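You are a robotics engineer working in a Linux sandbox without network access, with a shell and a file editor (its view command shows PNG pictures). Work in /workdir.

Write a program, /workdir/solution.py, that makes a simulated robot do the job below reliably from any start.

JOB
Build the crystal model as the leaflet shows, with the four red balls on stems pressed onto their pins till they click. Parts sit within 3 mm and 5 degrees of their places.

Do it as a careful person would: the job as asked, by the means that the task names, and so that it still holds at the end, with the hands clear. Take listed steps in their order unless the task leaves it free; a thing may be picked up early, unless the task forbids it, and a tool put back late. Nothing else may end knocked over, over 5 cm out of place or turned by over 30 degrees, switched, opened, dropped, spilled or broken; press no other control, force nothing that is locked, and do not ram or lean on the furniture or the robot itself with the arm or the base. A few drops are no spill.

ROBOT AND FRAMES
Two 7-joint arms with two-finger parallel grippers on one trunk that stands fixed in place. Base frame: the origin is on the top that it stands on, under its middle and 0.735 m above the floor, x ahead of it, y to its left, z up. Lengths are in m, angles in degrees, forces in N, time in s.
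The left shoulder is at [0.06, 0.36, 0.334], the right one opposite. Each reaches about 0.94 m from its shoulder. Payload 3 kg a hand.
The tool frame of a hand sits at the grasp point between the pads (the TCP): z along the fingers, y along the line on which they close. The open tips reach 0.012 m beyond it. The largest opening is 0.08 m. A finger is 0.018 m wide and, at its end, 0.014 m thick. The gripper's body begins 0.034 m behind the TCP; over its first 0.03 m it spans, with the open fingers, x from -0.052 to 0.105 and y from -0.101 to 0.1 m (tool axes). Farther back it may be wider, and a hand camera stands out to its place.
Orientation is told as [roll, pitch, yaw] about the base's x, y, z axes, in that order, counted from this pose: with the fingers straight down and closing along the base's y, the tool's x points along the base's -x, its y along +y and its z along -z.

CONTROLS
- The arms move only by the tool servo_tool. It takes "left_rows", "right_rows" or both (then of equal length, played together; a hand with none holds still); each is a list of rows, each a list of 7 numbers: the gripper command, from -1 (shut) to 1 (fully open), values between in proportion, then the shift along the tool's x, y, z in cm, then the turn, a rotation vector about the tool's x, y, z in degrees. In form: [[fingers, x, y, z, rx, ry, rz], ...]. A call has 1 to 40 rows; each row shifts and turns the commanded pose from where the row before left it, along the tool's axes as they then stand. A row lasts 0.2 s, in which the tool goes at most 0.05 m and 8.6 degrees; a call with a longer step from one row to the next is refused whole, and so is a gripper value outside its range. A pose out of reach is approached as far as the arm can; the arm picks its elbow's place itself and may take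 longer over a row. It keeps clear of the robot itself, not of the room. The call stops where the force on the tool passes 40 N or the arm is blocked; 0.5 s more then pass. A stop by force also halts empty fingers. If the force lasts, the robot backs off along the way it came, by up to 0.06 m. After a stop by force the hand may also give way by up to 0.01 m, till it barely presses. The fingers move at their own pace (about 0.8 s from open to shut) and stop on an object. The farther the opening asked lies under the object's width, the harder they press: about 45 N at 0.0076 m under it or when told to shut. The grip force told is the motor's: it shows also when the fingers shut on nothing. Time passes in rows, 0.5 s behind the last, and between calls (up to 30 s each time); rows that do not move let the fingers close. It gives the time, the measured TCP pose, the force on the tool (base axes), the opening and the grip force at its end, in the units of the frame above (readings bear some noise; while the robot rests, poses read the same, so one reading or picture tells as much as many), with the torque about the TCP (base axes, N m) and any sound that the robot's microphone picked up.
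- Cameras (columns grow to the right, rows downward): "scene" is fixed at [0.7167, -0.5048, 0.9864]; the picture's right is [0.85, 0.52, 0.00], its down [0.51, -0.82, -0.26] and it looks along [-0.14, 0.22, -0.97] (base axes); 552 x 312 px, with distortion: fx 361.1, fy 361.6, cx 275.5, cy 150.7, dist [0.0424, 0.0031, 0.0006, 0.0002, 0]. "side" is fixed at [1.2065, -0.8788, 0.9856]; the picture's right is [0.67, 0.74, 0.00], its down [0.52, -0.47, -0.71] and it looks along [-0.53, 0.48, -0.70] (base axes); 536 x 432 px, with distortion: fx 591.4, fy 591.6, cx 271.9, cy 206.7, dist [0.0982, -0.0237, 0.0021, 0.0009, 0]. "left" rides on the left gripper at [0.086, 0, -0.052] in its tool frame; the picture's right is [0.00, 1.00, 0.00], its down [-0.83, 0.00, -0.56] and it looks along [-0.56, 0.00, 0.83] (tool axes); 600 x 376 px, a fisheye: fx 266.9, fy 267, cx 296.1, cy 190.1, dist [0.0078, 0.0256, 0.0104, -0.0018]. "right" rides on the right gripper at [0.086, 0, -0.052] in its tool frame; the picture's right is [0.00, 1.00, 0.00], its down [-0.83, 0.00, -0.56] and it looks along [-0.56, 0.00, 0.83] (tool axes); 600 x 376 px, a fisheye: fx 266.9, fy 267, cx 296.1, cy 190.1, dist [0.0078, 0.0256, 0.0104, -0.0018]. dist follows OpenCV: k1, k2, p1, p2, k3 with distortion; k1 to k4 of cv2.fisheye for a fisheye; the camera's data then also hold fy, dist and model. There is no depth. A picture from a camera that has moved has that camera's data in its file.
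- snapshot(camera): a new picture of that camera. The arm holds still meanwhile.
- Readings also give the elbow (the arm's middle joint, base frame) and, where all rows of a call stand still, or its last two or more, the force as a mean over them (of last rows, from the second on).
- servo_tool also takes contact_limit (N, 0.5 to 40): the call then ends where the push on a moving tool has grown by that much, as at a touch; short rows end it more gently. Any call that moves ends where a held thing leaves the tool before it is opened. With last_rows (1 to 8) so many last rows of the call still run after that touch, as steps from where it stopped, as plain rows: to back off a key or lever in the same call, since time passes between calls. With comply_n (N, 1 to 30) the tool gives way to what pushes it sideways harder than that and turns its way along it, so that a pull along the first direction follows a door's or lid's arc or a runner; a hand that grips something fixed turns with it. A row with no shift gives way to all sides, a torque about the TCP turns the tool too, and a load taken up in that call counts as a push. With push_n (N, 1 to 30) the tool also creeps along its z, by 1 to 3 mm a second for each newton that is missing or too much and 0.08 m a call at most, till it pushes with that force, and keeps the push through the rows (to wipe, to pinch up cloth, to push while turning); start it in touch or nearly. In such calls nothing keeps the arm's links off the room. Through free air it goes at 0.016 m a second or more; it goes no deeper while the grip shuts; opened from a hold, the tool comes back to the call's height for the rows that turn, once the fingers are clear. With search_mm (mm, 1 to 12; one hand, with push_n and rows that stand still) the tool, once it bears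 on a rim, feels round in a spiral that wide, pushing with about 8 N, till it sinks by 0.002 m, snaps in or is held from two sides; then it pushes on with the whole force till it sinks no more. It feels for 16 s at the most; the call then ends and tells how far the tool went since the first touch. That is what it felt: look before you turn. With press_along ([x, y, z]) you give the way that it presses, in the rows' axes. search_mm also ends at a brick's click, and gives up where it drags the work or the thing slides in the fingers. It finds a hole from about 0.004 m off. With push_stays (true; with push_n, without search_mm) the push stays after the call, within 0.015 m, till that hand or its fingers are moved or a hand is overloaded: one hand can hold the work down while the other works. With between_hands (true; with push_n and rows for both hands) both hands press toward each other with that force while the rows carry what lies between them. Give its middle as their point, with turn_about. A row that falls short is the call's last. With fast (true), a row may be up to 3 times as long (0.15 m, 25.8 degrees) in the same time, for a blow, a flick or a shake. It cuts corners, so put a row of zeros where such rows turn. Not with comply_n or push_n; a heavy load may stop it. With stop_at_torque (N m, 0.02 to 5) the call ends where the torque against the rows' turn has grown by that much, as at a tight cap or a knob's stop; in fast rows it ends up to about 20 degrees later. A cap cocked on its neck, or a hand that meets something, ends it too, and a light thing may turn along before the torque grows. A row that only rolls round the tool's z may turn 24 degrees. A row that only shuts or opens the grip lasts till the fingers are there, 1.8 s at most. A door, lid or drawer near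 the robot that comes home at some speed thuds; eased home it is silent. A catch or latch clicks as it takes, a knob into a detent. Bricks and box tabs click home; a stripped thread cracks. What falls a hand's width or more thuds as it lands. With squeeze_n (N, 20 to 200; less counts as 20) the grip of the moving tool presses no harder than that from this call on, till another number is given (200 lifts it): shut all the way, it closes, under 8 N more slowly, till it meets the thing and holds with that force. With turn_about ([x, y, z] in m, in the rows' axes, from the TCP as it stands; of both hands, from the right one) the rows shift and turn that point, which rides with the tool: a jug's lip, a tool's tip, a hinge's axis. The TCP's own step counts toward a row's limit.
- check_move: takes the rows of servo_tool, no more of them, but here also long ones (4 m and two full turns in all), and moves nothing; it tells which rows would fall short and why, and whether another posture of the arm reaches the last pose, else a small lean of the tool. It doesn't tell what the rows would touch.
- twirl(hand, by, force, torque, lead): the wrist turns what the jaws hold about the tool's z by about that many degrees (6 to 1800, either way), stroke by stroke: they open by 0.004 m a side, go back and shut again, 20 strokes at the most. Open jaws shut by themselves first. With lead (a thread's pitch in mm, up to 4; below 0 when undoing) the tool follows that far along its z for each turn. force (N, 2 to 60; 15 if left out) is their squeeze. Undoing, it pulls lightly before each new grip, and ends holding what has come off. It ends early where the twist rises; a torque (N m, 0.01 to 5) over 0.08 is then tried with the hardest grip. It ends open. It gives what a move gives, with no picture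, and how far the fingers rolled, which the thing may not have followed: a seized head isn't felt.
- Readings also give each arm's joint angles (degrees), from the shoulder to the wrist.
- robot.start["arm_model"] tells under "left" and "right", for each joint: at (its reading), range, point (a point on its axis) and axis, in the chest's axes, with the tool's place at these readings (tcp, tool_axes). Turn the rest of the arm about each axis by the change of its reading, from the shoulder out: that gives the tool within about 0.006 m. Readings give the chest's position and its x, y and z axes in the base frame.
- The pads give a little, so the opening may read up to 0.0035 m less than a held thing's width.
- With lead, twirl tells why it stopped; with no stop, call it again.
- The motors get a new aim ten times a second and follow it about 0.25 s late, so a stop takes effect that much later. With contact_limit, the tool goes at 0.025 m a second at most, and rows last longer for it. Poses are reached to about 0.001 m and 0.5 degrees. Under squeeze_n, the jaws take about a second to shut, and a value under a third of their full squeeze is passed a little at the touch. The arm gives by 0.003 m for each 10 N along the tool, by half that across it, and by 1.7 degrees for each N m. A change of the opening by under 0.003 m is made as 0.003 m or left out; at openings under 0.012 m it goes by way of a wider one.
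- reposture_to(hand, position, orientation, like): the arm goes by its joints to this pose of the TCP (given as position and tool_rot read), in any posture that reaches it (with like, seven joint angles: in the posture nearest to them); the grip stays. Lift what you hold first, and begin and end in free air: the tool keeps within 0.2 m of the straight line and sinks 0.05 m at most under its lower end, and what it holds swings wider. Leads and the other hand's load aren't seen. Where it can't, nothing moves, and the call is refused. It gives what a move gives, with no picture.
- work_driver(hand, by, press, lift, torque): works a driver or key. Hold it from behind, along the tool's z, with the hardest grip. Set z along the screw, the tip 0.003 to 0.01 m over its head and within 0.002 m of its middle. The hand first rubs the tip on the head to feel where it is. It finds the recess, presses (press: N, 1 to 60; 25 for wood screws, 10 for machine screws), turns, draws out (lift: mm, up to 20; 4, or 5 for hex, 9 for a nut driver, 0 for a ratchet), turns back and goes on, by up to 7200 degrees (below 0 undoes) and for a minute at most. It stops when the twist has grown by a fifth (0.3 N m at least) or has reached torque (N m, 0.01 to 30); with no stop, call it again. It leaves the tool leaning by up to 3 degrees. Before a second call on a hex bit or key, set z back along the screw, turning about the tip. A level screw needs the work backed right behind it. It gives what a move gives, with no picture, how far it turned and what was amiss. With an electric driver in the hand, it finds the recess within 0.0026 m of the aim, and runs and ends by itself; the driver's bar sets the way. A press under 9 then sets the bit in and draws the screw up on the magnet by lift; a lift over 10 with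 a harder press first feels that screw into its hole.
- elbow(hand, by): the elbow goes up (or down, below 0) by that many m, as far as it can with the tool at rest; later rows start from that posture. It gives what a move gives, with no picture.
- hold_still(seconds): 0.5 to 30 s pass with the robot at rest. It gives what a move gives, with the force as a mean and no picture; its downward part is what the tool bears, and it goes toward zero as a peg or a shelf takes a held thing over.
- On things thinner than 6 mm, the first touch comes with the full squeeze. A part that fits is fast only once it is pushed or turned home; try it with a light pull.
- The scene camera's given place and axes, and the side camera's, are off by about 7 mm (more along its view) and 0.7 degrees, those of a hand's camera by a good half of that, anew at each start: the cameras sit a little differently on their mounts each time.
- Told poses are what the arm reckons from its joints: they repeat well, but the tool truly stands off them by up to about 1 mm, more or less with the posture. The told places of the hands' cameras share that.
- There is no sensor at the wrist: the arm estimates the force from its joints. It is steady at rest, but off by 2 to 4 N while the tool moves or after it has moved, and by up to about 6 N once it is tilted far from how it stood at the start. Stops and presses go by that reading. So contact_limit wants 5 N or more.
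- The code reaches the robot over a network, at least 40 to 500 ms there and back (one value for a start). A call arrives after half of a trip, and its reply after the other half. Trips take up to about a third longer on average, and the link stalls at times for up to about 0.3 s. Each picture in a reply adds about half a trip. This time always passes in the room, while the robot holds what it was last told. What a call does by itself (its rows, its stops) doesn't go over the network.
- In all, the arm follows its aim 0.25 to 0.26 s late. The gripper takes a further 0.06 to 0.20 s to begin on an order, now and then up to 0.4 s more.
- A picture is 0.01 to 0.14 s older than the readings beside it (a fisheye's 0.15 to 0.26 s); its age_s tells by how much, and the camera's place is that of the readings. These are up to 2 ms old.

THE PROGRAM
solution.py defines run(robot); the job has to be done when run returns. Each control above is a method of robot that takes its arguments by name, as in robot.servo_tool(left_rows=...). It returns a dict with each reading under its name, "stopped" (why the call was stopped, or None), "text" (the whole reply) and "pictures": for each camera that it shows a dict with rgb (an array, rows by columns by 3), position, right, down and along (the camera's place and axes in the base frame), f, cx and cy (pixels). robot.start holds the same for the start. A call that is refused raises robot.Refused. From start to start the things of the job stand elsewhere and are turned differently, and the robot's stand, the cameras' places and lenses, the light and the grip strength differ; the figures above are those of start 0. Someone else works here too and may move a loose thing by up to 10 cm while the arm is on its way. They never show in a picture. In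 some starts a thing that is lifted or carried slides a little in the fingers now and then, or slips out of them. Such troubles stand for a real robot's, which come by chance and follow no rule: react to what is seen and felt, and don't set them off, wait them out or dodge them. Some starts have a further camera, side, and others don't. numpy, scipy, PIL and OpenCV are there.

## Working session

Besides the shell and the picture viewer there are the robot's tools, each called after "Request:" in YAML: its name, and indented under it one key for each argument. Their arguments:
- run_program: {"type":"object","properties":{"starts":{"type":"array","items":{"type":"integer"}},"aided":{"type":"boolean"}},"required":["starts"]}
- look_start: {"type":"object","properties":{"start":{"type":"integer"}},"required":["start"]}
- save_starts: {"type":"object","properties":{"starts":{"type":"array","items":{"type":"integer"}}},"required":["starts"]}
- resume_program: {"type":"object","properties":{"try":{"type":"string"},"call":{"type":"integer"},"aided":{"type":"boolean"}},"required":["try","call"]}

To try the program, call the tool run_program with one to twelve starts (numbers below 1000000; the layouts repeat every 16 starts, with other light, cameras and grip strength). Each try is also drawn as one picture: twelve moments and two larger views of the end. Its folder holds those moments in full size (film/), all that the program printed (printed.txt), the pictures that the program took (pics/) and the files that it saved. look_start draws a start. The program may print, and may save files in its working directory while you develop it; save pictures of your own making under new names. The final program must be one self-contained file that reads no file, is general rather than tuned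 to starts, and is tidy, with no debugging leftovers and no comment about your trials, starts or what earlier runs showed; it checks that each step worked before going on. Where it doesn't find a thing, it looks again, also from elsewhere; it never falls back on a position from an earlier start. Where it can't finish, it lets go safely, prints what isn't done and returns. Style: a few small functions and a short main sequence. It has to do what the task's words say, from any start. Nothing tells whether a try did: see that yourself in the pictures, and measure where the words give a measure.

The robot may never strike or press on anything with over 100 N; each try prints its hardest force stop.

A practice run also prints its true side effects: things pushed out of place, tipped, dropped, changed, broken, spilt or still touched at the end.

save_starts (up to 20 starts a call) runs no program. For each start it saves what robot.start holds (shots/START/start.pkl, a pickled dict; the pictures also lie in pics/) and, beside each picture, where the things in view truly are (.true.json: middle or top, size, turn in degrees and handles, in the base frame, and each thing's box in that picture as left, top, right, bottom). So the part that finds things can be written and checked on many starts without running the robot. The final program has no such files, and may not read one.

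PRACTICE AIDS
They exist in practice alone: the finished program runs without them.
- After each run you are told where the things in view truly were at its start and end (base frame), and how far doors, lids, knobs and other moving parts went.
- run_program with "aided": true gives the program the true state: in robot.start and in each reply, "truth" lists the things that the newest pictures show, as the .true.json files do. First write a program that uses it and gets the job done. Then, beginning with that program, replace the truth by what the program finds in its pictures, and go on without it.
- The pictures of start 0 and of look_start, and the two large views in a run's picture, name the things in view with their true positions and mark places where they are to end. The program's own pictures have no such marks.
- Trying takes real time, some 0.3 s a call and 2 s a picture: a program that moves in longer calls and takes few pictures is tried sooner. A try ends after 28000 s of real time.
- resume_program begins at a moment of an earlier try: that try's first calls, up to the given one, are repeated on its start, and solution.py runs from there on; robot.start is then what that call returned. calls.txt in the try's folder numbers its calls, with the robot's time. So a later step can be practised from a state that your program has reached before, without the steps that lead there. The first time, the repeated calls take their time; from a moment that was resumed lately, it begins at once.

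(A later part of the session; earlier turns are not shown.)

```bash
cd /workdir && wc -l src/*.py && cat src/a_head.py src/f_job.py
```

```text
  145 src/a_head.py
  203 src/b_vision.py
  299 src/c_find.py
  224 src/d_plan.py
  110 src/e_hand.py
  293 src/f_job.py
   19 src/z_dev.py
 1293 total
"""Builds the crystal model of the leaflet with the right arm, guided by that hand's camera.

Lengths are in metres. A tool pose is (x, y, z, yaw, tilt, roll), with the angles in degrees.
"""
import heapq
import itertools
from collections import namedtuple
from dataclasses import dataclass, field
from functools import partial

import cv2
import numpy as np
from scipy import ndimage
from scipy.optimize import least_squares
from scipy.spatial.transform import Rotation

# ---------------------------------------------------------------- the kit

PLATE_HALF, PLATE_TOP, TRAY_TOP = 0.090, 0.020, 0.008
ROD_RADIUS, TUBE_RADIUS, STALK_RADIUS, BORE_RADIUS = 0.003, 0.00695, 0.0066, 0.004

# A part's origin is where it is gripped. Its ball's centre, its top and its foot count from there along its axis.
Kind = namedtuple('Kind', 'name colour radius centre top foot width')
GREEN = Kind('green ball', 'green', 0.0208, 0.0, 0.019, -0.019, 0.041)
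RED = Kind('red ball', 'red', 0.01585, 0.0, 0.0135, -0.0135, 0.031)
BLUE = Kind('blue ball', 'blue', 0.0171, -0.0315, 0.010, -0.073, 0.014)
STEM = Kind('red ball on a stem', 'red', 0.01585, 0.0, 0.0155, -0.074, 0.031)
TUBE = Kind('spacer tube', 'white', 0.0, 0.0, 0.014, -0.058, 0.014)
LONG_KINDS = (BLUE, STEM, TUBE)

# A post is a rod or pin of the base plate: its place on the plate and the height of its tip.
Post = namedtuple('Post', 'x y tip')
CENTRE = [Post(0.0, 0.0, 0.1645)]
CORNERS = [Post(0.055 * x, 0.055 * y, 0.170) for x, y in ((-1, 1), (1, 1), (-1, -1), (1, -1))]
PINS = [Post(0.055 * x, 0.055 * y, 0.034) for x, y in ((0, 1), (-1, 0), (1, 0), (0, -1))]

# The leaflet's steps, in order: which part goes on which post, and the height at which its origin ends.
Slot = namedtuple('Slot', 'kind post height')
STEPS = [(RED, CENTRE, 0.041), (GREEN, CORNERS, 0.041), (BLUE, CENTRE, 0.1275), (STEM, PINS, 0.096),
         (TUBE, CORNERS, 0.118), (RED, CENTRE, 0.151), (GREEN, CORNERS, 0.151)]
SLOTS = [Slot(kind, post, height) for kind, posts, height in STEPS for post in posts]


class Setback(Exception):
    """A step did not go as planned."""


# ---------------------------------------------------------------- geometry

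UP = np.array([0.0, 0.0, 1.0])
DOWN = np.diag([-1.0, 1.0, -1.0])


def length(v):
    return np.linalg.norm(v, axis=-1)


def unit(v):
    return v / (length(v)[..., None] + 1e-12)


def around(axis, count):
    """Unit vectors evenly spread round the axis."""
    u = unit(np.cross(axis, [0.31, 0.87, 0.39]))
    angle = np.linspace(0, 2 * np.pi, count, endpoint=False)[:, None]
    return np.cos(angle) * u + np.sin(angle) * np.cross(axis, u)


def all_ways(count):
    """Unit vectors evenly spread over the sphere."""
    z, angle = np.linspace(-1, 1, count), np.arange(count) * np.pi * (3 - np.sqrt(5))
    return np.c_[np.sqrt(1 - z ** 2) * np.cos(angle), np.sqrt(1 - z ** 2) * np.sin(angle), z]


def on_plate(plate, x, y, z):
    """Base-frame points for coordinates on the plate, whose pose is (x, y, angle in radians)."""
    c, s = np.cos(plate[2]), np.sin(plate[2])
    return np.stack(np.broadcast_arrays(plate[0] + c * x - s * y, plate[1] + s * x + c * y, z), -1)


def frame(pose):
    """The tool's axes, as columns."""
    return Rotation.from_euler('ZYX', pose[3:], degrees=True).as_matrix() @ DOWN


def wrapped(yaw):
    """The yaw within the turn that the wrist can make."""
    return (yaw + 125) % 360 - 125


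def at_height(pose, z):
    return np.r_[pose[:2], z, pose[3:]]


def waypoints(poses, step, turn):
    """Poses along the straight pieces between the given ones, no more than a step and a turn apart."""
    way = [poses[0]]
    for goal in poses[1:]:
        change = goal - way[-1]
        count = int(max(length(change[:3]) / step, abs(change[3:]).sum() / turn)) + 1
        way.extend(np.linspace(way[-1], goal, count + 1)[1:])
    return way


@dataclass(eq=False)
class Part:
    kind: Kind
    at: np.ndarray
    axis: np.ndarray

    def point(self, height):
        return self.at + np.multiply.outer(height, self.axis)

    def middle(self):
        return self.point((self.kind.top + self.kind.foot) / 2)

    def displaced(self, shift, lean):
        return Part(self.kind, self.at + shift, unit(self.axis + lean))

    def flipped(self):
        """The same part, described from its other end."""
        return Part(self.kind, self.point(self.kind.top + self.kind.foot), -self.axis)

    def in_tool(self, pose):
        return Part(self.kind, (self.at - pose[:3]) @ frame(pose), self.axis @ frame(pose))

    def in_room(self, pose):
        return Part(self.kind, pose[:3] + frame(pose) @ self.at, frame(pose) @ self.axis)

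    def spheres(self):
        """Rows of centre and radius that fill the part."""
        kind = self.kind
        shaft = self.point(np.linspace(kind.foot + TUBE_RADIUS, kind.top - TUBE_RADIUS, 12))
        return np.vstack([sized(shaft, TUBE_RADIUS), sized(self.point(kind.centre), kind.radius)])

    def overlaps(self, other):
        mine, theirs = self.spheres(), other.spheres()
        return (length(mine[:, None, :3] - theirs[:, :3]) < 0.6 * (mine[:, 3:] + theirs[:, 3])).any()


def sized(points, radius):
    points = np.reshape(points, (-1, 3))
    return np.c_[points, np.broadcast_to(radius, len(points))]




# ---------------------------------------------------------------- surveying

REST = np.array([0.52, -0.30, 0.33, 30, 0, 0])
LOOKOUTS = np.array([(0.34, -0.27, 0.27, 0, 34, 0), (0.60, -0.27, 0.25, 0, 0, 0), (0.62, -0.25, 0.30, 90, 0, 0),
                     (0.47, -0.25, 0.30, 90, 0, 0), (0.34, -0.25, 0.28, 90, 34, 0), (0.55, -0.23, 0.30, 90, 34, 0),
                     (0.72, -0.23, 0.28, 90, 34, 0), (0.76, -0.27, 0.26, 180, 30, 0), (0.55, -0.27, 0.26, 180, 0, 0),
                     (0.38, -0.27, 0.25, 180, 0, 0)])
SHOWING = np.array([0.50, -0.15, 0.42, -90, 50, 0])
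HELPER_LOOKOUTS = np.array([(0.52, -0.025, 0.50, -100, -45, 0), (0.46, -0.03, 0.50, -70, -45, 0),
                            (0.40, -0.07, 0.50, -40, -45, 0)])
HELPER_REST = np.array([0.42, 0.30, 0.50, -20, 0, 0])


def persist(step, attempts):
    """Calls the step with the number of the attempt until it meets no setback."""
    for attempt in range(attempts - 1):
        try:
            return step(attempt)
        except Setback as setback:
            print(f'Starting afresh, since {setback}.')
            log('  ! setback:', str(setback))  #DEV
    return step(attempts - 1)


def withdraw(hand):
    """Straight up, and over to where the hand is clear of everything."""
    above = at_height(hand.aim, max(hand.aim[2], REST[2]))
    hand.move(above, turning_place(above), REST)
    if not hand.holding:
        hand.opening = 0.08
    hand.raise_elbow()


def look_around(hand, attempt):
    """Pictures of the whole work area. Each further attempt takes them from slightly different places."""
    withdraw(hand)
    shift = np.r_[0.015 * np.cos(2.4 * attempt), 0.015 * np.sin(2.4 * attempt), 0.025, 0, 0, 0] * (attempt > 0)
    views = []
    for pose in LOOKOUTS:
        hand.move(pose + shift)
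        views.append(hand.look())
    withdraw(hand)
    return views


def first_survey(hand, attempt):
    hand.helper.move(at_height(hand.helper.aim, HELPER_REST[2]), HELPER_REST)
    views = look_around(hand, attempt)
    hand.mount = calibrate(views)
    for view in views:
        view.seat(hand.mount)
    plate = find_plate(views)
    leaflet = find_leaflet(views, plate)
    parts = find_parts(views, leaflet, [])
    if len(parts) < len(SLOTS) and attempt < 2:
        raise Setback('some parts are not in sight')
    return Scene(plate, leaflet, parts, np.array([(*part.at[:2], TRAY_TOP + 0.008) for part in parts]))


def is_filled(hand, scene, slot, views):
    """Whether the clearest pictures show a part in the slot. A stem must have clicked, too."""
    part = scene.seated(slot)
    shares = sorted(fit_part(part, [view], 0.001, 1e-4, (4, 2), cover=scene.part_spheres(part))[1] for view in views)
    log('    filled', np.mean(shares[-3:]))  #DEV
    return np.mean(shares[-3:]) > 0.5 and (slot.kind is not STEM or hand.clicked)


def survey_again(hand, scene, slot, attempt):
    """Finds the plate and the loose parts anew, and whether the slot has got its part after all."""
    views = look_around(hand, attempt)
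    scene.plate = find_plate(views)
    if not hand.holding and is_filled(hand, scene, slot, views):
        scene.built.append(slot)
    scene.loose = find_parts(views, scene.leaflet, [scene.seated(done) for done in scene.built])
    log('  ! survey', len(scene.built), len(scene.loose), hand.holding)  #DEV


# ---------------------------------------------------------------- taking a part

def approach(hand, scene, slot):
    """Brings the open hand over a loose part that it can take. Gives the part and the pose to take it in."""
    for part, pose in itertools.islice(plan_grasps(scene, slot), 12):
        hand.opening = slot.kind.width + GRASP_PLAY
        *across, above, _ = route(scene, hand.aim, pose, hand.opening)
        hand.move(*across)
        hand.raise_elbow()
        way = [above, at_height(pose, pose[2] + HOVER)]
        if hand.reaches(*way, pose) and hand.play(waypoints([hand.aim, *way], 0.04, 8)):
            log('    drift', hand.elbow_drift())  #DEV
            if hand.elbow_drift()[1] < 10:
                return part, pose
    raise Setback(f'no {slot.kind.name} is where the hand can take it')


def measure_grip(hand):
    """Finds how the part sits between the fingers. Gives the picture that shows it."""
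    view, kind, pose = hand.look(), hand.grip.kind, hand.pose
    if not hand.holding:
        raise Setback(f'the {kind.name} is no longer in the fingers')
    part, share = find_held(view, hand.grip.in_room(pose), frame(pose))
    found = part.in_tool(pose); log('    grip', found.at * 1000, 'axis', np.degrees(np.cross(hand.grip.axis, found.axis)), 'share', share, 'gap', hand.read('finger_gap') * 1000); draw(view, 'grip', part_outline(part, view.eye))  #DEV
    hand.grip = part.in_tool(pose)
    return view


def measure_lean(hand, scene):
    """Shows a long part to the other hand's camera if the own one sees it only end on."""
    if hand.grip.kind not in LONG_KINDS or unit(CAMERA_SEAT - hand.grip.at) @ hand.grip.axis < 0.93:
        return
    hand.move(*route(scene, hand.aim, SHOWING, hand.grip.kind.width, hand.grip, lowest=0.3))
    views = []
    for pose in HELPER_LOOKOUTS:
        hand.helper.move(pose)
        views.append(hand.helper.look())
    hand.helper.move(HELPER_REST)
    part, share = find_lean(views, hand.grip.in_room(hand.pose), hand.finger_spheres())
    found = part.in_tool(hand.pose); log('  ! side', found.at * 1000, 'axis', np.degrees(np.cross(hand.grip.axis, found.axis)), 'share', share); [draw(view, 'side', part_outline(part, view.eye)) for view in views]  #DEV
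    import pickle; pickle.dump(([v.picture for v in views], hand.pose, hand.grip.kind.name, hand.grip.at, hand.grip.axis, hand.finger_spheres()), open('side%03d.pkl' % len(_SHOTS), 'wb'))  #DEV
    if share > 0.5:
        hand.grip.axis = part.in_tool(hand.pose).axis
    withdraw(hand)


def pick(hand, scene, slot):
    """Takes a loose part for the slot and lifts it."""
    planned, pose = approach(hand, scene, slot)
    scene.tried_grasps.append(pose)
    view = hand.look()
    part, share = fit_part(planned, [view], (0.003, 0.003, 1e-4), 1e-4, (8, 4, 2))
    log('    hover', (part.at - planned.at) * 1000, 'share', share, 'q', hand.read('joint angles')); draw(view, 'hover', part_outline(part, view.eye))  #DEV
    if share < 0.35 or length(part.at - planned.at) > 0.005:
        raise Setback(f'the {slot.kind.name} is no longer where it was')
    pose = pose + np.r_[part.at - planned.at, 0, 0, 0]
    hand.move(at_height(pose, pose[2] + 0.035))
    hand.feel(pose)
    if hand.pose[2] > pose[2] + 0.003:
        raise Setback(f'the hand touched something on its way to the {slot.kind.name}')
    hand.set_fingers(0)
    if abs(hand.read('finger_gap') + 0.001 - slot.kind.width) > 0.003:
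        hand.set_fingers(slot.kind.width + GRASP_PLAY)
        raise Setback(f'the fingers did not close on the {slot.kind.name}')
    hand.grip, hand.heard, scene.loose = part.in_tool(hand.pose), '', scene.loose_but(planned)
    log('    shut', hand.grip.at * 1000, hand.read('ft_force'))  #DEV
    hand.grip.at[1] = 0
    hand.move(at_height(hand.aim, hand.aim[2] + 0.025), step=0.005)
    hand.move(at_height(hand.aim, hand.aim[2] + 0.035))
    measure_grip(hand)
    if part.axis[2] < 0.99:
        measure_lean(hand, scene)


def let_go(hand):
    hand.set_fingers(hand.grip.kind.width + RELEASE_PLAY)
    hand.move(at_height(hand.aim, 0.21))


def put_down(hand, scene):
    """Stands the held part on a free spot of a tray."""
    pose = plan_parking(scene, hand.grip)
    hand.move(*route(scene, hand.aim, at_height(pose, pose[2] + 0.025), hand.grip.kind.width, hand.grip))
    hand.feel(at_height(pose, pose[2] - 0.001))
    if hand.pose[2] > pose[2] + 0.004:
        raise Setback(f'something is in the way of putting the {hand.grip.kind.name} down')
    let_go(hand)


# ---------------------------------------------------------------- putting a part on

# Where to aim beside the post, along and across the hand, in each round of tries.
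ROUNDS = 0.0015 * np.array([[(0, 0), (-1, 0)], [(0, 0), (1, 0)], [(0, 1), (0, -1)], [(-2, 0), (2, 0)]])


def over_post(hand, scene, slot, yaw, height, nudge=(0, 0)):
    """The pose that holds the part upright over its post, its origin at the height."""
    return holding_upright(hand.grip, on_plate((*scene.seated(slot).at[:2], np.radians(yaw)), *nudge, height), yaw)


def line_up(hand, scene, slot, yaw, height, nudge=(0, 0)):
    """Moves the part over its post until a picture of both part and plate shows it there."""
    for _ in range(4):
        view = measure_grip(hand)
        cover = np.vstack([scene.part_spheres(), hand.finger_spheres(), hand.grip.in_room(hand.pose).spheres()])
        plate, share = fit_plate(scene.plate, [view], (5, 3, 2), cover=cover)
        log('    plate', (plate - scene.plate)[:2] * 1000, np.degrees(plate - scene.plate)[2], 'share', share); draw(view, 'plate', unhidden(plate_outline(plate, view.eye), view.eye, cover), True)  #DEV
        if share < 0.3:
            raise Setback('the base plate is no longer where it was')
        scene.plate = plate
        goal = over_post(hand, scene, slot, yaw, height, nudge)
        miss = goal - hand.pose
        log('    miss', miss[:3] * 1000, miss[3:])  #DEV
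        if room(goal, slot.kind.width, scene.obstacles()) < 0:
            raise Setback(f'the {slot.kind.name} has turned too far in the fingers')
        hand.move(goal, step=0.01)
        if length(miss[:2]) < 0.004 and length(miss[3:]) < 2:
            return


def carry(hand, scene, slot):
    """Brings the part to just over its post. Gives the hand's yaw there and the height for letting go."""
    cost, yaw, release = plan_setting(scene, slot, hand.grip, hand.aim[3])
    log('  setting', cost, yaw, release)  #DEV
    if not np.isfinite(cost):
        put_down(hand, scene)
        raise Setback(f'the {slot.kind.name} has to be gripped another way')
    above = 0.19 - slot.kind.foot
    hand.move(*route(scene, hand.aim, over_post(hand, scene, slot, yaw, above), slot.kind.width, hand.grip))
    if slot.kind is STEM:
        line_up(hand, scene, slot, yaw, above)
        hand.feel(over_post(hand, scene, slot, yaw, entry_height(slot)))
    return yaw, release


def press_home(hand):
    """Presses the stem down in small steps until it clicks, and eases off again."""
    start, rest = hand.aim, hand.read('ft_force')[2]
    for _ in range(8):
        if hand.clicked or hand.read('ft_force')[2] - rest > 25:
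            break
        hand.push_down(0.002)
        log('    press', hand.aim[2] * 1000, hand.pose[2] * 1000, hand.read('ft_force'), hand.reply.get('heard'))  #DEV
    hand.push_down(hand.aim[2] - start[2] + 0.001)
    return hand.clicked


def lower_on(hand, scene, slot, yaw, release, nudge):
    """One try at getting the part onto its post. Tells whether it went on; if not, the hand comes back up."""
    line_up(hand, scene, slot, yaw, entry_height(slot), nudge)
    start, goal = hand.aim, over_post(hand, scene, slot, yaw, release + 0.001, nudge)
    if room(goal, slot.kind.width, scene.obstacles()) < 0:
        log('  ! no room')  #DEV
        return False
    hand.feel(goal)
    log('    down to', hand.grip.in_room(hand.pose).at[2] * 1000, 'of', release * 1000, hand.read('ft_force'))  #DEV
    if hand.pose[2] < goal[2] + 0.0035 and (slot.kind is not STEM or press_home(hand)):
        return True
    hand.move(at_height(hand.aim, start[2]), step=0.01)
    return False


def place(hand, scene, slot):
    """Puts the held part on its post, lets go and checks that it has come to rest in its slot."""
    for count, nudges in enumerate(ROUNDS):
        if count % 2:
            measure_lean(hand, scene)
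        yaw, release = carry(hand, scene, slot)
        if any(lower_on(hand, scene, slot, yaw, release, nudge) for nudge in nudges):
            break
    else:
        raise Setback(f'the {slot.kind.name} did not go on its post')
    let_go(hand)
    if not is_filled(hand, scene, slot, [hand.look()]):
        raise Setback(f'the {slot.kind.name} is not seen in its place')
    scene.built.append(slot)


# ---------------------------------------------------------------- the job

def fill(hand, scene, slot, attempt):
    """Gets a part into the slot. After a setback it looks at everything again, and every other time grips anew."""
    if attempt:
        if hand.holding and attempt % 2 == 0:
            put_down(hand, scene)
        survey_again(hand, scene, slot, attempt)
    if slot not in scene.built:
        if not hand.holding:
            pick(hand, scene, slot)
        place(hand, scene, slot)


def clear_away(hand, scene):
    if hand.holding:
        put_down(hand, scene)
    withdraw(hand)


def run(robot):
    hand, scene = Hand(robot, 'right', helper=Hand(robot, 'left')), None
    try:
        scene = persist(partial(first_survey, hand), 4)
        import pickle; pickle.dump((scene.plate, tuple(scene.leaflet), [(p.kind.name, p.at) for p in scene.loose]), open('scene.pkl', 'wb'))  #DEV
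        for slot in SLOTS:
            log('==', len(scene.built), slot.kind.name, slot.post, 't', hand.reply['t'])  #DEV
            persist(partial(fill, hand, scene, slot), 8)
    except Setback as setback:
        missing = SLOTS[len(scene.built):] if scene else SLOTS
        print(f'Not done, since {setback}. Still to go on:', ', '.join(slot.kind.name for slot in missing))
    try:
        persist(lambda attempt: clear_away(hand, scene), 3)
    except Setback as setback:
        print(f'The hand is not clear, since {setback}.')
    robot.snapshot(camera='scene'); finish()  #DEV
```

```bash
cd /workdir && cat src/b_vision.py src/c_find.py
```

```text
# ---------------------------------------------------------------- pictures and outline fitting

# Channel mixes that are high inside a thing and low outside it. White parts have none: any edge counts.
CONTRAST = {'green': (-0.5, 1, -0.5), 'red': (1, -1.6, 0.6), 'blue': (-0.5, -0.5, 1), 'dark': (-0.3, -0.4, -0.3)}
# Channel mixes that tell a bore or a shaft from what lies beside it.
SHADES = {'dark': (-0.5, -0.5, 0), 'blue': (-0.5, -0.5, 1), 'white': (0, 0, 1)}


class View:
    """A picture of the hand's fisheye camera. The mount is the shift and turn of the camera from its told seat."""

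    def __init__(self, picture, mount):
        self.picture = picture
        self.rgb = picture['rgb'].astype(np.float32)
        self.light = 255 * (self.rgb / 255) ** 1.4
        self.focal = np.array([picture['f'], picture['fy']])
        self.middle = np.array([picture['cx'], picture['cy']])
        self.told = Rotation.from_matrix(np.array([picture[k] for k in ('right', 'down', 'along')]).T).as_matrix()
        self.seat(mount)

    def seat(self, mount):
        self.eye = self.picture['position'] + self.told @ mount[:3]
        self.axes = self.told @ Rotation.from_rotvec(mount[3:]).as_matrix()

    def stretch(self, angle):
        return np.polyval([*self.picture['dist'][::-1], 1], angle ** 2)

    def pixel(self, points):
        local = (points - self.eye) @ self.axes
        angle = np.minimum(np.arctan2(length(local[..., :2]), local[..., 2]), 1.5)[..., None]
        return self.middle + self.focal * unit(local[..., :2]) * angle * self.stretch(angle)

    def ray(self, pixels):
        flat = (pixels - self.middle) / self.focal
        angle = radius = length(flat)[..., None]
        for _ in range(8):
            angle = radius / self.stretch(angle)
        return np.concatenate([unit(flat) * np.sin(angle), np.cos(angle)], -1) @ self.axes.T

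    def shows(self, pixels):
        """Whether pixels lie in the lens's circle and above the strip that the gripper's body covers."""
        rows, columns = self.rgb.shape[:2]
        inside = (pixels > 3).all(-1) & (pixels < [columns - 4, rows - 14]).all(-1)
        return inside & (length((pixels - self.middle) / self.focal) < 1.1)

    def mask(self, colour):
        r, g, b = np.moveaxis(cv2.GaussianBlur(self.rgb, (0, 0), 0.6), -1, 0)
        return {'green': (g > 1.3 * r + 4) & (g > 1.15 * b + 4),
                'red': (r > 1.6 * g + 8) & (r > 1.5 * b) & (g < 1.5 * b + 12),
                'blue': (b > 1.3 * g + 6) & (b > 1.5 * r)}[colour]


def sample(image, pixels):
    if image.ndim == 3:
        return np.stack([sample(image[..., k], pixels) for k in range(3)], -1)
    return ndimage.map_coordinates(image, [pixels[..., 1], pixels[..., 0]], order=1, mode='nearest')


# An outline is a list of pieces: points, outward normals, which of the points can be seen, and the colour inside.

def ball_outline(kind, centre, eye):
    sight = unit(centre - eye)
    normals = around(sight, 48)
    sine = min(kind.radius / length(centre - eye), 0.9)
    return centre + kind.radius * (normals * np.sqrt(1 - sine ** 2) - sight * sine), normals, np.ones(48, bool), kind.colour


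def shaft_outline(spine, radius, eye, colour='white'):
    axis = unit(spine[1] - spine[0])
    side = np.cross(axis, spine[0] - eye)
    sine = min(radius / (length(side) + 1e-9), 0.9)
    inward, outward = sine * np.cross(axis, unit(side)), np.sqrt(1 - sine ** 2) * unit(side)
    normals = np.repeat([inward + outward, inward - outward], len(spine), axis=0)
    return np.vstack([spine, spine]) + radius * normals, normals, np.full(len(normals), sine < 0.7), colour


def end_outline(part, height, eye):
    """The half of a shaft's rim that stands against the background."""
    normals = around(part.axis, 24)
    points = part.point(height) + TUBE_RADIUS * normals
    facing = np.sign(height) * (eye - points) @ part.axis > 0
    near = (unit(eye - points) * normals).sum(1) > 0
    return points, normals, facing != near, 'blue' if part.kind is BLUE else 'white'


def bore_outline(part, height, eye):
    normals = around(part.axis, 16)
    points = part.point(height) + BORE_RADIUS * normals
    return points, normals, np.sign(height) * unit(eye - points) @ part.axis > 0.3, 'dark'


def part_outline(part, eye):
    kind, centre = part.kind, part.point(part.kind.centre)
    if kind is STEM:
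        stalk = part.point(np.linspace(kind.foot + 0.002, -0.02, 12))
        pieces = [shaft_outline(stalk, STALK_RADIUS, eye), end_outline(part, kind.foot, eye)]
    else:
        pieces = [bore_outline(part, kind.top, eye), bore_outline(part, kind.foot, eye)]
    if kind in (TUBE, BLUE):
        shaft = part.point(np.linspace(kind.foot + 0.002, kind.top - 0.002, 12))
        pieces += [shaft_outline(shaft, TUBE_RADIUS, eye, kind.colour),
                   end_outline(part, kind.top, eye), end_outline(part, kind.foot, eye)]
    if kind is TUBE:
        return pieces
    for points, _, seen, colour in pieces:
        sight = unit(points - eye)
        behind = (((points - centre) * sight).sum(1) > 0) | (colour == kind.colour)
        seen &= ~(behind & (length(np.cross(centre - eye, sight)) < kind.radius))
    return pieces + [ball_outline(kind, centre, eye)]


def plate_outline(plate, eye):
    """The plate's upper edges, where they stand against the table, and its rods."""
    pieces = []
    run = np.linspace(-0.92, 0.92, 32) * PLATE_HALF
    for x, y in ((1, 0), (0, 1), (-1, 0), (0, -1)):
        normal = on_plate((0, 0, plate[2]), x, y, 0.0)
        seen = (eye[:2] - plate[:2]) @ normal[:2] < PLATE_HALF
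        points = on_plate(plate, x * PLATE_HALF + y * run, y * PLATE_HALF + x * run, PLATE_TOP)
        pieces.append((points, np.tile(normal, (32, 1)), np.full(32, seen), 'dark'))
    for post in CENTRE + CORNERS:
        pieces.append(shaft_outline(on_plate(plate, post.x, post.y, np.linspace(0.05, post.tip - 0.003, 14)), ROD_RADIUS, eye))
    return pieces


def unhidden(outline, eye, spheres):
    """The outline less the points that lie in or behind the spheres."""
    for points, _, seen, _ in outline:
        sights, towards = unit(points - eye), spheres[:, :3] - eye
        nearest = np.clip(sights @ towards.T, 0, length(points - eye)[:, None])
        seen &= (length(towards - nearest[..., None] * sights[:, None]) > spheres[:, 3] + 0.001).all(1)
    return outline


def edge_profiles(view, piece, reach):
    """Edge strength along the picture normals of an outline piece, out to `reach` pixels either way."""
    points, normals, seen, colour = piece
    pixels = view.pixel(points)
    ways = unit(view.pixel(points + 1e-4 * normals) - pixels)
    steps = np.arange(-reach - 1.25, reach + 1.3, 0.5)
    colours = sample(view.light, pixels[:, None] + ways[:, None] * steps[:, None])
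    change = colours[:, :-3] - colours[:, 3:]
    strength = change @ CONTRAST[colour] if colour in CONTRAST and reach > 2 else length(change) * 0.6
    return pixels, ways, seen & view.shows(pixels), strength / (colours.mean((1, 2))[:, None] + 45)


def find_edges(view, outline, reach):
    """For each outline point: the nearest strong edge, its normal, whether there is one, and whether it is in view."""
    found = []
    for piece in outline:
        pixels, ways, seen, strength = edge_profiles(view, piece, reach)
        offsets = (np.arange(strength.shape[1]) - (strength.shape[1] - 1) / 2) * 0.5
        best = (strength * (1 - 0.4 * (offsets / reach) ** 2))[:, 1:-1].argmax(1) + 1
        left, peak, right = (strength[np.arange(len(best)), best + k] for k in (-1, 0, 1))
        shift = offsets[best] + 0.25 * np.clip((right - left) / np.maximum(2 * peak - left - right, 1e-6), -2, 2)
        sharp = (peak > 0.045) & (peak > 0.97 * np.maximum(left, right))
        found.append((pixels + ways * shift[:, None], ways, seen & sharp, seen))
    return [np.concatenate(column) for column in zip(*found)]


def edge_errors(view, outline, edges):
    targets, ways, found, _ = edges
    return ((view.pixel(np.concatenate([piece[0] for piece in outline])) - targets) * ways).sum(1)[found]


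def fit_outline(outline_of, start, spread, views, reaches, cover=np.zeros((0, 4))):
    """Moves the parameters until the outline lies on the pictures' edges. Gives them and the share that does."""
    values = np.array(start, float)
    for reach in reaches:
        edges = [find_edges(view, unhidden(outline_of(values, view.eye), view.eye, cover), reach) for view in views]

        def errors(x):
            return [edge_errors(view, outline_of(x, view.eye), e) for view, e in zip(views, edges)]

        def costs(x):
            pixels = np.concatenate(errors(x))
            return np.r_[pixels / (1 + (4 * pixels / reach) ** 2) ** 0.45, (x - start) / spread]

        values = least_squares(costs, values, x_scale=spread, max_nfev=12).x
    close = sum((abs(error) < 1).sum() for error in errors(values))
    return values, close / max(sum(e[3].sum() for e in edges), 24)


def fit_part(part, views, shift, lean, reaches, axes=np.eye(3), **options):
    """The part where the pictures show it. Shift (along the axes) and lean tell how far it may be from the guess."""
    u, v = around(part.axis, 4)[:2]

    def posed(x):
        return part.displaced(axes @ x[:3], x[3] * u + x[4] * v)

    spread = np.r_[np.broadcast_to(shift, 3), lean, lean]
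    values, share = fit_outline(lambda x, eye: part_outline(posed(x), eye), np.zeros(5), spread, views, reaches, **options)
    return posed(values), share


def fit_ball(kind, centre, views, reaches):
    return fit_outline(lambda x, eye: [ball_outline(kind, x, eye)], centre, np.full(3, 0.03), views, reaches)


def fit_plate(plate, views, reaches, **options):
    return fit_outline(plate_outline, plate, np.array([0.002, 0.002, 0.01]), views, reaches, **options)


# ---------------------------------------------------------------- finding things

Leaflet = namedtuple('Leaflet', 'foot axes left right length')


def ball_sights(view, kind, least_share):
    """Centres of the balls of a kind that one picture shows, their distances judged by their size."""
    patches = ndimage.binary_fill_holes(view.mask(kind.colour)).astype(np.uint8)
    depth = cv2.distanceTransform(patches, cv2.DIST_L2, cv2.DIST_MASK_PRECISE)
    centres = []
    for row, column in np.argwhere((depth > 7) & (depth == ndimage.maximum_filter(depth, 15))):
        guess = view.eye + kind.radius * view.focal[0] / depth[row, column] * view.ray(np.array([column, row]))
        if -0.04 < guess[2] < 0.2 and all(length(guess - centre) > 0.015 for centre in centres):
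            centre, share = fit_ball(kind, guess, [view], (4, 2))
            if share > least_share:
                centres.append(centre)
    return centres


def gather(sights, within):
    """Groups of (view, point, ...) sights that agree on a place, the largest first."""
    groups = []
    while sights:
        group = max(([b for b in sights if length(a[1] - b[1]) < within] for a in sights), key=len)
        groups.append(group)
        sights = [a for a in sights if not any(a is b for b in group)]
    return [group for group in groups if len(group) > 1]


def calibrate(views):
    """The camera's true seat on the hand: the one for which all pictures agree about the standing balls."""
    sights = []
    for kind in (GREEN, RED, STEM):
        height = TRAY_TOP - kind.foot
        for view in views:
            for centre in ball_sights(view, kind, 0.85):
                ray = unit(centre - view.eye)
                if abs(centre[2] - height) < 0.02:
                    sights.append((view, view.eye + ray * (height - view.eye[2]) / ray[2], ray @ view.axes))
    groups = gather(sights, 0.025)
    if len(groups) < 5:
        raise Setback('too few balls are in sight to check the camera by')
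    start = np.r_[np.zeros(6), np.ravel([group[0][1] for group in groups])]
    spread = np.r_[[0.005] * 3, [0.01] * 3, [0.05, 0.05, 0.0004] * len(groups)]

    def errors(x):
        for view in views:
            view.seat(x[:6])
        misses = [(unit(place - view.eye) @ view.axes - ray) / 0.0015
                  for place, group in zip(x[6:].reshape(-1, 3), groups) for view, _, ray in group]
        return np.concatenate([*misses, (x - start) / spread])

    best = least_squares(errors, start, loss='soft_l1', x_scale=0.001).x
    log('calib', len(sights), len(groups), best[:3] * 1000, np.degrees(best[3:6]), np.median(length(errors(best)[:-len(best)].reshape(-1, 3))) * 1.5)  #DEV
    return best[:6]


def find_balls(views, kind):
    """Centres of all balls of a kind's colour and size that several pictures agree on."""
    centres = []
    for group in gather([(view, centre) for view in views for centre in ball_sights(view, kind, 0.45)], 0.015):
        centre, share = fit_ball(kind, np.median([c for _, c in group], axis=0), [view for view, _ in group], (4, 2))
        if share > 0.5 and all(length(centre - other) > 0.02 for other in centres):
            centres.append(centre)
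    return centres


def table_grid(height, cell):
    """Points on a level plane over the part of the table that the arm works on."""
    x, y = np.meshgrid(np.arange(0.05, 1.1, cell), np.arange(-0.6, 0.1, cell))
    return np.stack([x, y, np.full_like(x, height)], -1)


def seen_from_above(view, image, grid):
    """The image laid on the grid, and where that is seen steeply enough to be of use."""
    pixels = view.pixel(grid)
    return sample(image, pixels), view.shows(pixels) & (unit(view.eye - grid)[..., 2] > 0.65)


def looking_down_on(views, point):
    return [view for view in views if unit(view.eye - point)[2] > 0.65] or views


def find_plate(views):
    """The pose of the dark square plate."""
    cell = 0.003
    grid = table_grid(PLATE_TOP, cell)
    dark, count = np.zeros(grid.shape[:2]), np.full(grid.shape[:2], 1e-6)
    for view in views:
        red, seen = seen_from_above(view, view.rgb[..., 0], grid)
        dark += seen * (red < 0.62 * np.percentile(view.rgb[..., 0], 85))
        count += seen
    x, y = np.meshgrid(*[np.arange(-48, 49) * cell] * 2)
    guesses = []
    for angle in np.radians(np.arange(-44, 46, 2)):
        size = abs(on_plate((0, 0, -angle), x, y, 0.0)).max(-1)
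        inner, rim = size < PLATE_HALF, abs(size - PLATE_HALF - 0.007) < 0.007
        score = cv2.filter2D(dark / count, -1, inner / inner.sum() - rim / rim.sum())
        guesses.append((score.max(), *grid.reshape(-1, 3)[score.argmax(), :2], angle))
    plate, share = fit_plate(np.array(max(guesses)[1:]), views, (8, 4, 2))
    log('plate', plate[:2] * 1000, np.degrees(plate[2]), share)  #DEV
    if share < 0.3:
        raise Setback('the base plate is not in sight')
    return plate


def find_standing_tubes(views):
    """Upright tubes, by the dark bore in the white ring of their tops."""
    grid = table_grid(TRAY_TOP + TUBE.top - TUBE.foot, 0.001)
    ring = cv2.circle(np.zeros((13, 13), np.uint8), (6, 6), 5, 1)
    score = np.zeros(grid.shape[:2])
    for view in views:
        light, seen = seen_from_above(view, view.rgb.min(-1), grid)
        rim = cv2.erode(light, ring)
        score += seen * cv2.dilate(np.maximum(rim - light, 0) / (rim + 60), np.ones((3, 3)))
    score = cv2.GaussianBlur(score, (0, 0), 1)
    tubes = []
    for place in grid[(score > 0.7) & (score == ndimage.maximum_filter(score, 15))]:
        tube, share = fit_part(Part(TUBE, place - TUBE.top * UP, UP), looking_down_on(views, place), (0.002, 0.002, 1e-5), 1e-4, (3, 2))
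        log('   tube', place * 1000, score[length(grid - place) < 1e-6], share)  #DEV
        if share > 0.4:
            tubes.append(tube)
    return tubes


def find_lying_tubes(views):
    """Tubes on their sides, as bars that are whiter than what lies on both sides of them. The clearest come first."""
    x, y = np.meshgrid(*[np.arange(-20, 21) * 0.002] * 2)
    guesses, fits = [], []
    for height in TUBE_RADIUS + np.array([0, TRAY_TOP, 2 * TRAY_TOP]):
        grid = table_grid(height, 0.002)
        lights, seen = np.swapaxes([seen_from_above(view, view.rgb[..., 2], grid) for view in views], 0, 1)
        white, usable = np.log((lights * seen).sum(0) / (seen.sum(0) + 1e-6) + 40), ndimage.minimum_filter(seen.sum(0), 21) > 1
        for angle in np.radians(np.arange(0, 180, 6)):
            along, across, _ = np.moveaxis(on_plate((0, 0, -angle), x, y, 0.0), -1, 0)
            strips = [(abs(along - a) < 0.011) & (abs(across - b) < 0.002) for a in (-0.024, 0, 0.024) for b in (0, -0.01, 0.01)]
            means = np.reshape([cv2.filter2D(white, -1, strip / strip.sum()) for strip in strips], (3, 3, *white.shape))
            score = np.tanh(5 * (means[:, 0] - means[:, 1:].max(1))).mean(0) * usable
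            axis = on_plate((0, 0, angle), 1, 0, 0.0)
            for row, column in np.argwhere((score > 0.15) & (score == ndimage.maximum_filter(score, 21))):
                guesses.append((score[row, column], Part(TUBE, grid[row, column] - (TUBE.top + TUBE.foot) / 2 * axis, axis)))
    guesses.sort(key=lambda guess: -guess[0])
    while guesses and len(fits) < 16:
        guess = guesses[0][1]
        fits.append(fit_part(guess, looking_down_on(views, guess.at), 0.005, 0.1, (6, 4, 3, 2)))
        log('   lying', guesses[0][0], fits[-1][0].middle() * 1000, fits[-1][0].axis, fits[-1][1])  #DEV
        guesses = [other for other in guesses if length(other[1].middle()[:2] - guess.middle()[:2]) > 0.02]
    return [tube for tube, share in sorted(fits, key=lambda fit: -fit[1]) if share > 0.52]


def standing_out(view, colour, points, flanks):
    """By how much the points show more of the colour than all of their flanks do."""
    image, pixels = view.rgb @ SHADES[colour], view.pixel(points)
    outside = sample(image, view.pixel(flanks)).max(0)
    return np.clip((sample(image, pixels) - outside) / (abs(outside) + 40), 0, 0.4), view.shows(pixels)


def axis_scores(view, kind, centre, axes):
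    """How well a picture supports each axis for the part with that ball: by its dark bore, or by its shaft."""
    sight = unit(view.eye - centre)
    facing, side = axes @ sight, unit(np.cross(axes, sight))
    if kind in (GREEN, RED):
        ends, across = centre + kind.top * np.sign(facing)[:, None] * axes, np.cross(axes, side)
        contrast, seen = standing_out(view, 'dark', ends + 0.0022 * np.array([side, -side, across, -across]),
                                      ends + 0.006 * around(sight, 4)[:, None])
        return (seen * (contrast - 0.08)).mean(0) * np.clip(6 * abs(facing) - 1.8, 0, 1)
    heights = np.linspace(-0.025, -0.07, 6) if kind is STEM else np.array([-0.038, -0.03, -0.022, 0.022, 0.03, 0.038])
    spine = centre + heights[:, None, None] * axes
    contrast, seen = standing_out(view, 'blue' if kind is BLUE else 'white', spine, np.array([spine + 0.01 * side, spine - 0.01 * side]))
    return (seen * np.minimum(contrast, 0.2)).mean(0) * (abs(facing) < 0.9)


def find_axis(views, kind, centre):
    """The part with that ball, turned the way that the pictures support best, and that support."""
    axes = all_ways(3000)
    if kind in (STEM, BLUE):
        axes = axes[centre[2] + (kind.foot - kind.centre) * (axes[:, 2] if kind is STEM else abs(axes[:, 2])) > 0]
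    scores = sum(axis_scores(view, kind, centre, axes) for view in views)
    best = axes[scores.argmax()]
    axis = unit(axes[(scores >= scores.max() - 0.15 * abs(scores.max())) & (axes @ best > 0.85)].mean(0))
    return fit_part(Part(kind, centre - kind.centre * axis, axis), views, 0.001, 0.1, (4, 3, 2))[0], scores.max()


def shows_bore(view, part):
    """Whether the part's top is darker in its middle than on its rim."""
    rings = part.point(part.kind.top) + np.multiply.outer([0.002, 0.0055], around(part.axis, 8))
    middle, rim = sample(view.rgb.max(-1), view.pixel(rings))
    return np.median(middle) < 0.75 * np.percentile(rim, 25)


def find_held(view, guess, axes):
    """The held part, which may have slid down or turned in the fingers since the guess. The axes are the tool's."""
    leans = np.outer((0, -0.08, 0.08) if guess.kind is STEM else 0, np.cross(guess.axis, axes[:, 1]))
    fits = [fit_part(guess.displaced(-slide * UP, lean), [view], (0.002, 0.001, 0.002), 0.02, (8, 4, 2), axes)
            for slide in (0, 0.005, 0.010, 0.015) for lean in leans]
    part, share = max(fits, key=lambda fit: fit[1] + 0.3 * shows_bore(view, fit[0]) + 0.22 * (fit is fits[0]))
    if part is not fits[0][0]: log('  ! slid', (part.at - guess.at) * 1000, fits[0][1], share)  #DEV
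    if part.kind not in LONG_KINDS and not shows_bore(view, part):
        turned, support = find_axis([view], part.kind, part.at)
        if support > 0.22:
            log('  ! turned', support)  #DEV
            part = turned if turned.axis @ (view.eye - part.at) > 0 else turned.flipped()
    return part, share


def find_lean(views, guess, cover):
    """The held part as another camera sees it, and the share of its outline that fits."""
    leans = np.vstack([np.zeros(3), 0.08 * around(guess.axis, 6), 0.18 * around(guess.axis, 8)])
    return max((fit_part(guess.displaced(0, lean), views, 0.004, 0.1, (8, 4, 3, 2), cover=cover) for lean in leans),
               key=lambda fit: fit[1])


def matched_points(views):
    """Points in the room, from features that successive pictures share."""
    sift, points = cv2.SIFT_create(), []
    features = [(view, *sift.detectAndCompute(view.picture['rgb'], None)) for view in views]
    for (first, spots, marks), (second, other_spots, other_marks) in zip(features, features[1:]):
        for match, rival in cv2.BFMatcher().knnMatch(marks, other_marks, k=2):
            if match.distance < 0.8 * rival.distance:
                one = first.ray(np.array(spots[match.queryIdx].pt))
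                two = second.ray(np.array(other_spots[match.trainIdx].pt))
                ways = np.array([one, -two, unit(np.cross(one, two))]).T
                distance, _, miss = np.linalg.lstsq(ways, second.eye - first.eye, rcond=None)[0]
                if distance > 0.12 and abs(miss) < 0.003 and one @ two < 0.99:
                    points.append(first.eye + distance * one)
    return np.reshape(points, (-1, 3))


def find_leaflet(views, plate):
    """The leaning card near the plate: a point on its foot, its axes (along, up its slope, normal) and its extent."""
    points = matched_points(views)
    points = points[(length(points[:, :2] - plate[:2]) < 0.45) & (abs(points[:, 2] - 0.16) < 0.15)]
    best, random = [], np.random.default_rng(0)
    for _ in range(2000 if len(points) > 15 else 0):
        a, b, c = points[random.choice(len(points), 3, replace=False)]
        normal = unit(np.cross(b - a, c - a))
        inliers = points[abs((points - a) @ normal) < 0.003]
        if 0.2 < abs(normal[2]) < 0.85 and len(inliers) > len(best):
            best = inliers
    if len(best) < 15:
        raise Setback('the leaflet is not in sight')
    middle = best.mean(0)
    normal = np.linalg.svd(best - middle)[2][2]
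    normal *= np.sign(normal[2])
    along = unit(np.cross(UP, normal))
    slope = np.cross(normal, along)
    foot = middle - slope * middle[2] / slope[2]
    sideways, upward = ((best - foot) @ np.array([along, slope]).T).T
    log('leaflet', len(best), foot, normal, sideways.min(), sideways.max(), upward.max())  #DEV
    return Leaflet(foot, np.array([along, slope, normal]), sideways.min() - 0.03, sideways.max() + 0.03, upward.max() + 0.03)


def on_leaflet(leaflet, point):
    """Whether the point is on or behind the card, as its printed balls are."""
    sideways, _, out = leaflet.axes @ (point - leaflet.foot)
    return leaflet.left < sideways < leaflet.right and out < 0.005


def identify(views, kind, centre):
    """The part that a ball belongs to. One that stands on a level top is set exactly upright."""
    near = [view for view in views if length(view.eye - centre) < 0.45] or views
    long_kind = {RED: STEM, BLUE: BLUE}.get(kind)
    if long_kind and centre[2] > long_kind.centre - long_kind.foot - 0.003:
        part = Part(long_kind, centre - long_kind.centre * UP, UP)
    else:
        part, support = find_axis(near, kind, centre)
        if kind is RED:
            stem, rival = find_axis(near, STEM, centre)
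            log('     red', support, rival)  #DEV
            part = stem if rival > max(2 * support, 0.15) else part
        part = part.flipped() if part.axis[2] < 0 and part.kind is not STEM else part
    log('  ', part.kind.name, centre * 1000, part.axis)  #DEV
    for top in (0, TRAY_TOP):
        if part.axis[2] > 0.97 and abs(part.point(part.kind.foot)[2] - top) < 0.003:
            return Part(part.kind, np.r_[centre[:2], top - part.kind.foot], UP)
    return part


def find_parts(views, leaflet, built):
    """All loose parts in sight, standing or fallen."""
    parts = list(built)

    def lacking(kind):
        return sum(part.kind is kind for part in parts) < sum(slot.kind is kind for slot in SLOTS)

    def keep(candidates):
        for part in candidates:
            if lacking(part.kind) and not on_leaflet(leaflet, part.middle()) and not any(map(part.overlaps, parts)):
                parts.append(part)

    for kind in (GREEN, RED, BLUE):
        keep(identify(views, kind, centre) for centre in find_balls(views, kind) if not on_leaflet(leaflet, centre)
             and all(length(centre - part.point(part.kind.centre)) > 0.012 for part in built))
    keep(find_standing_tubes(views))
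    if lacking(TUBE):
        keep(find_lying_tubes(views))
    return parts[len(built):]
```

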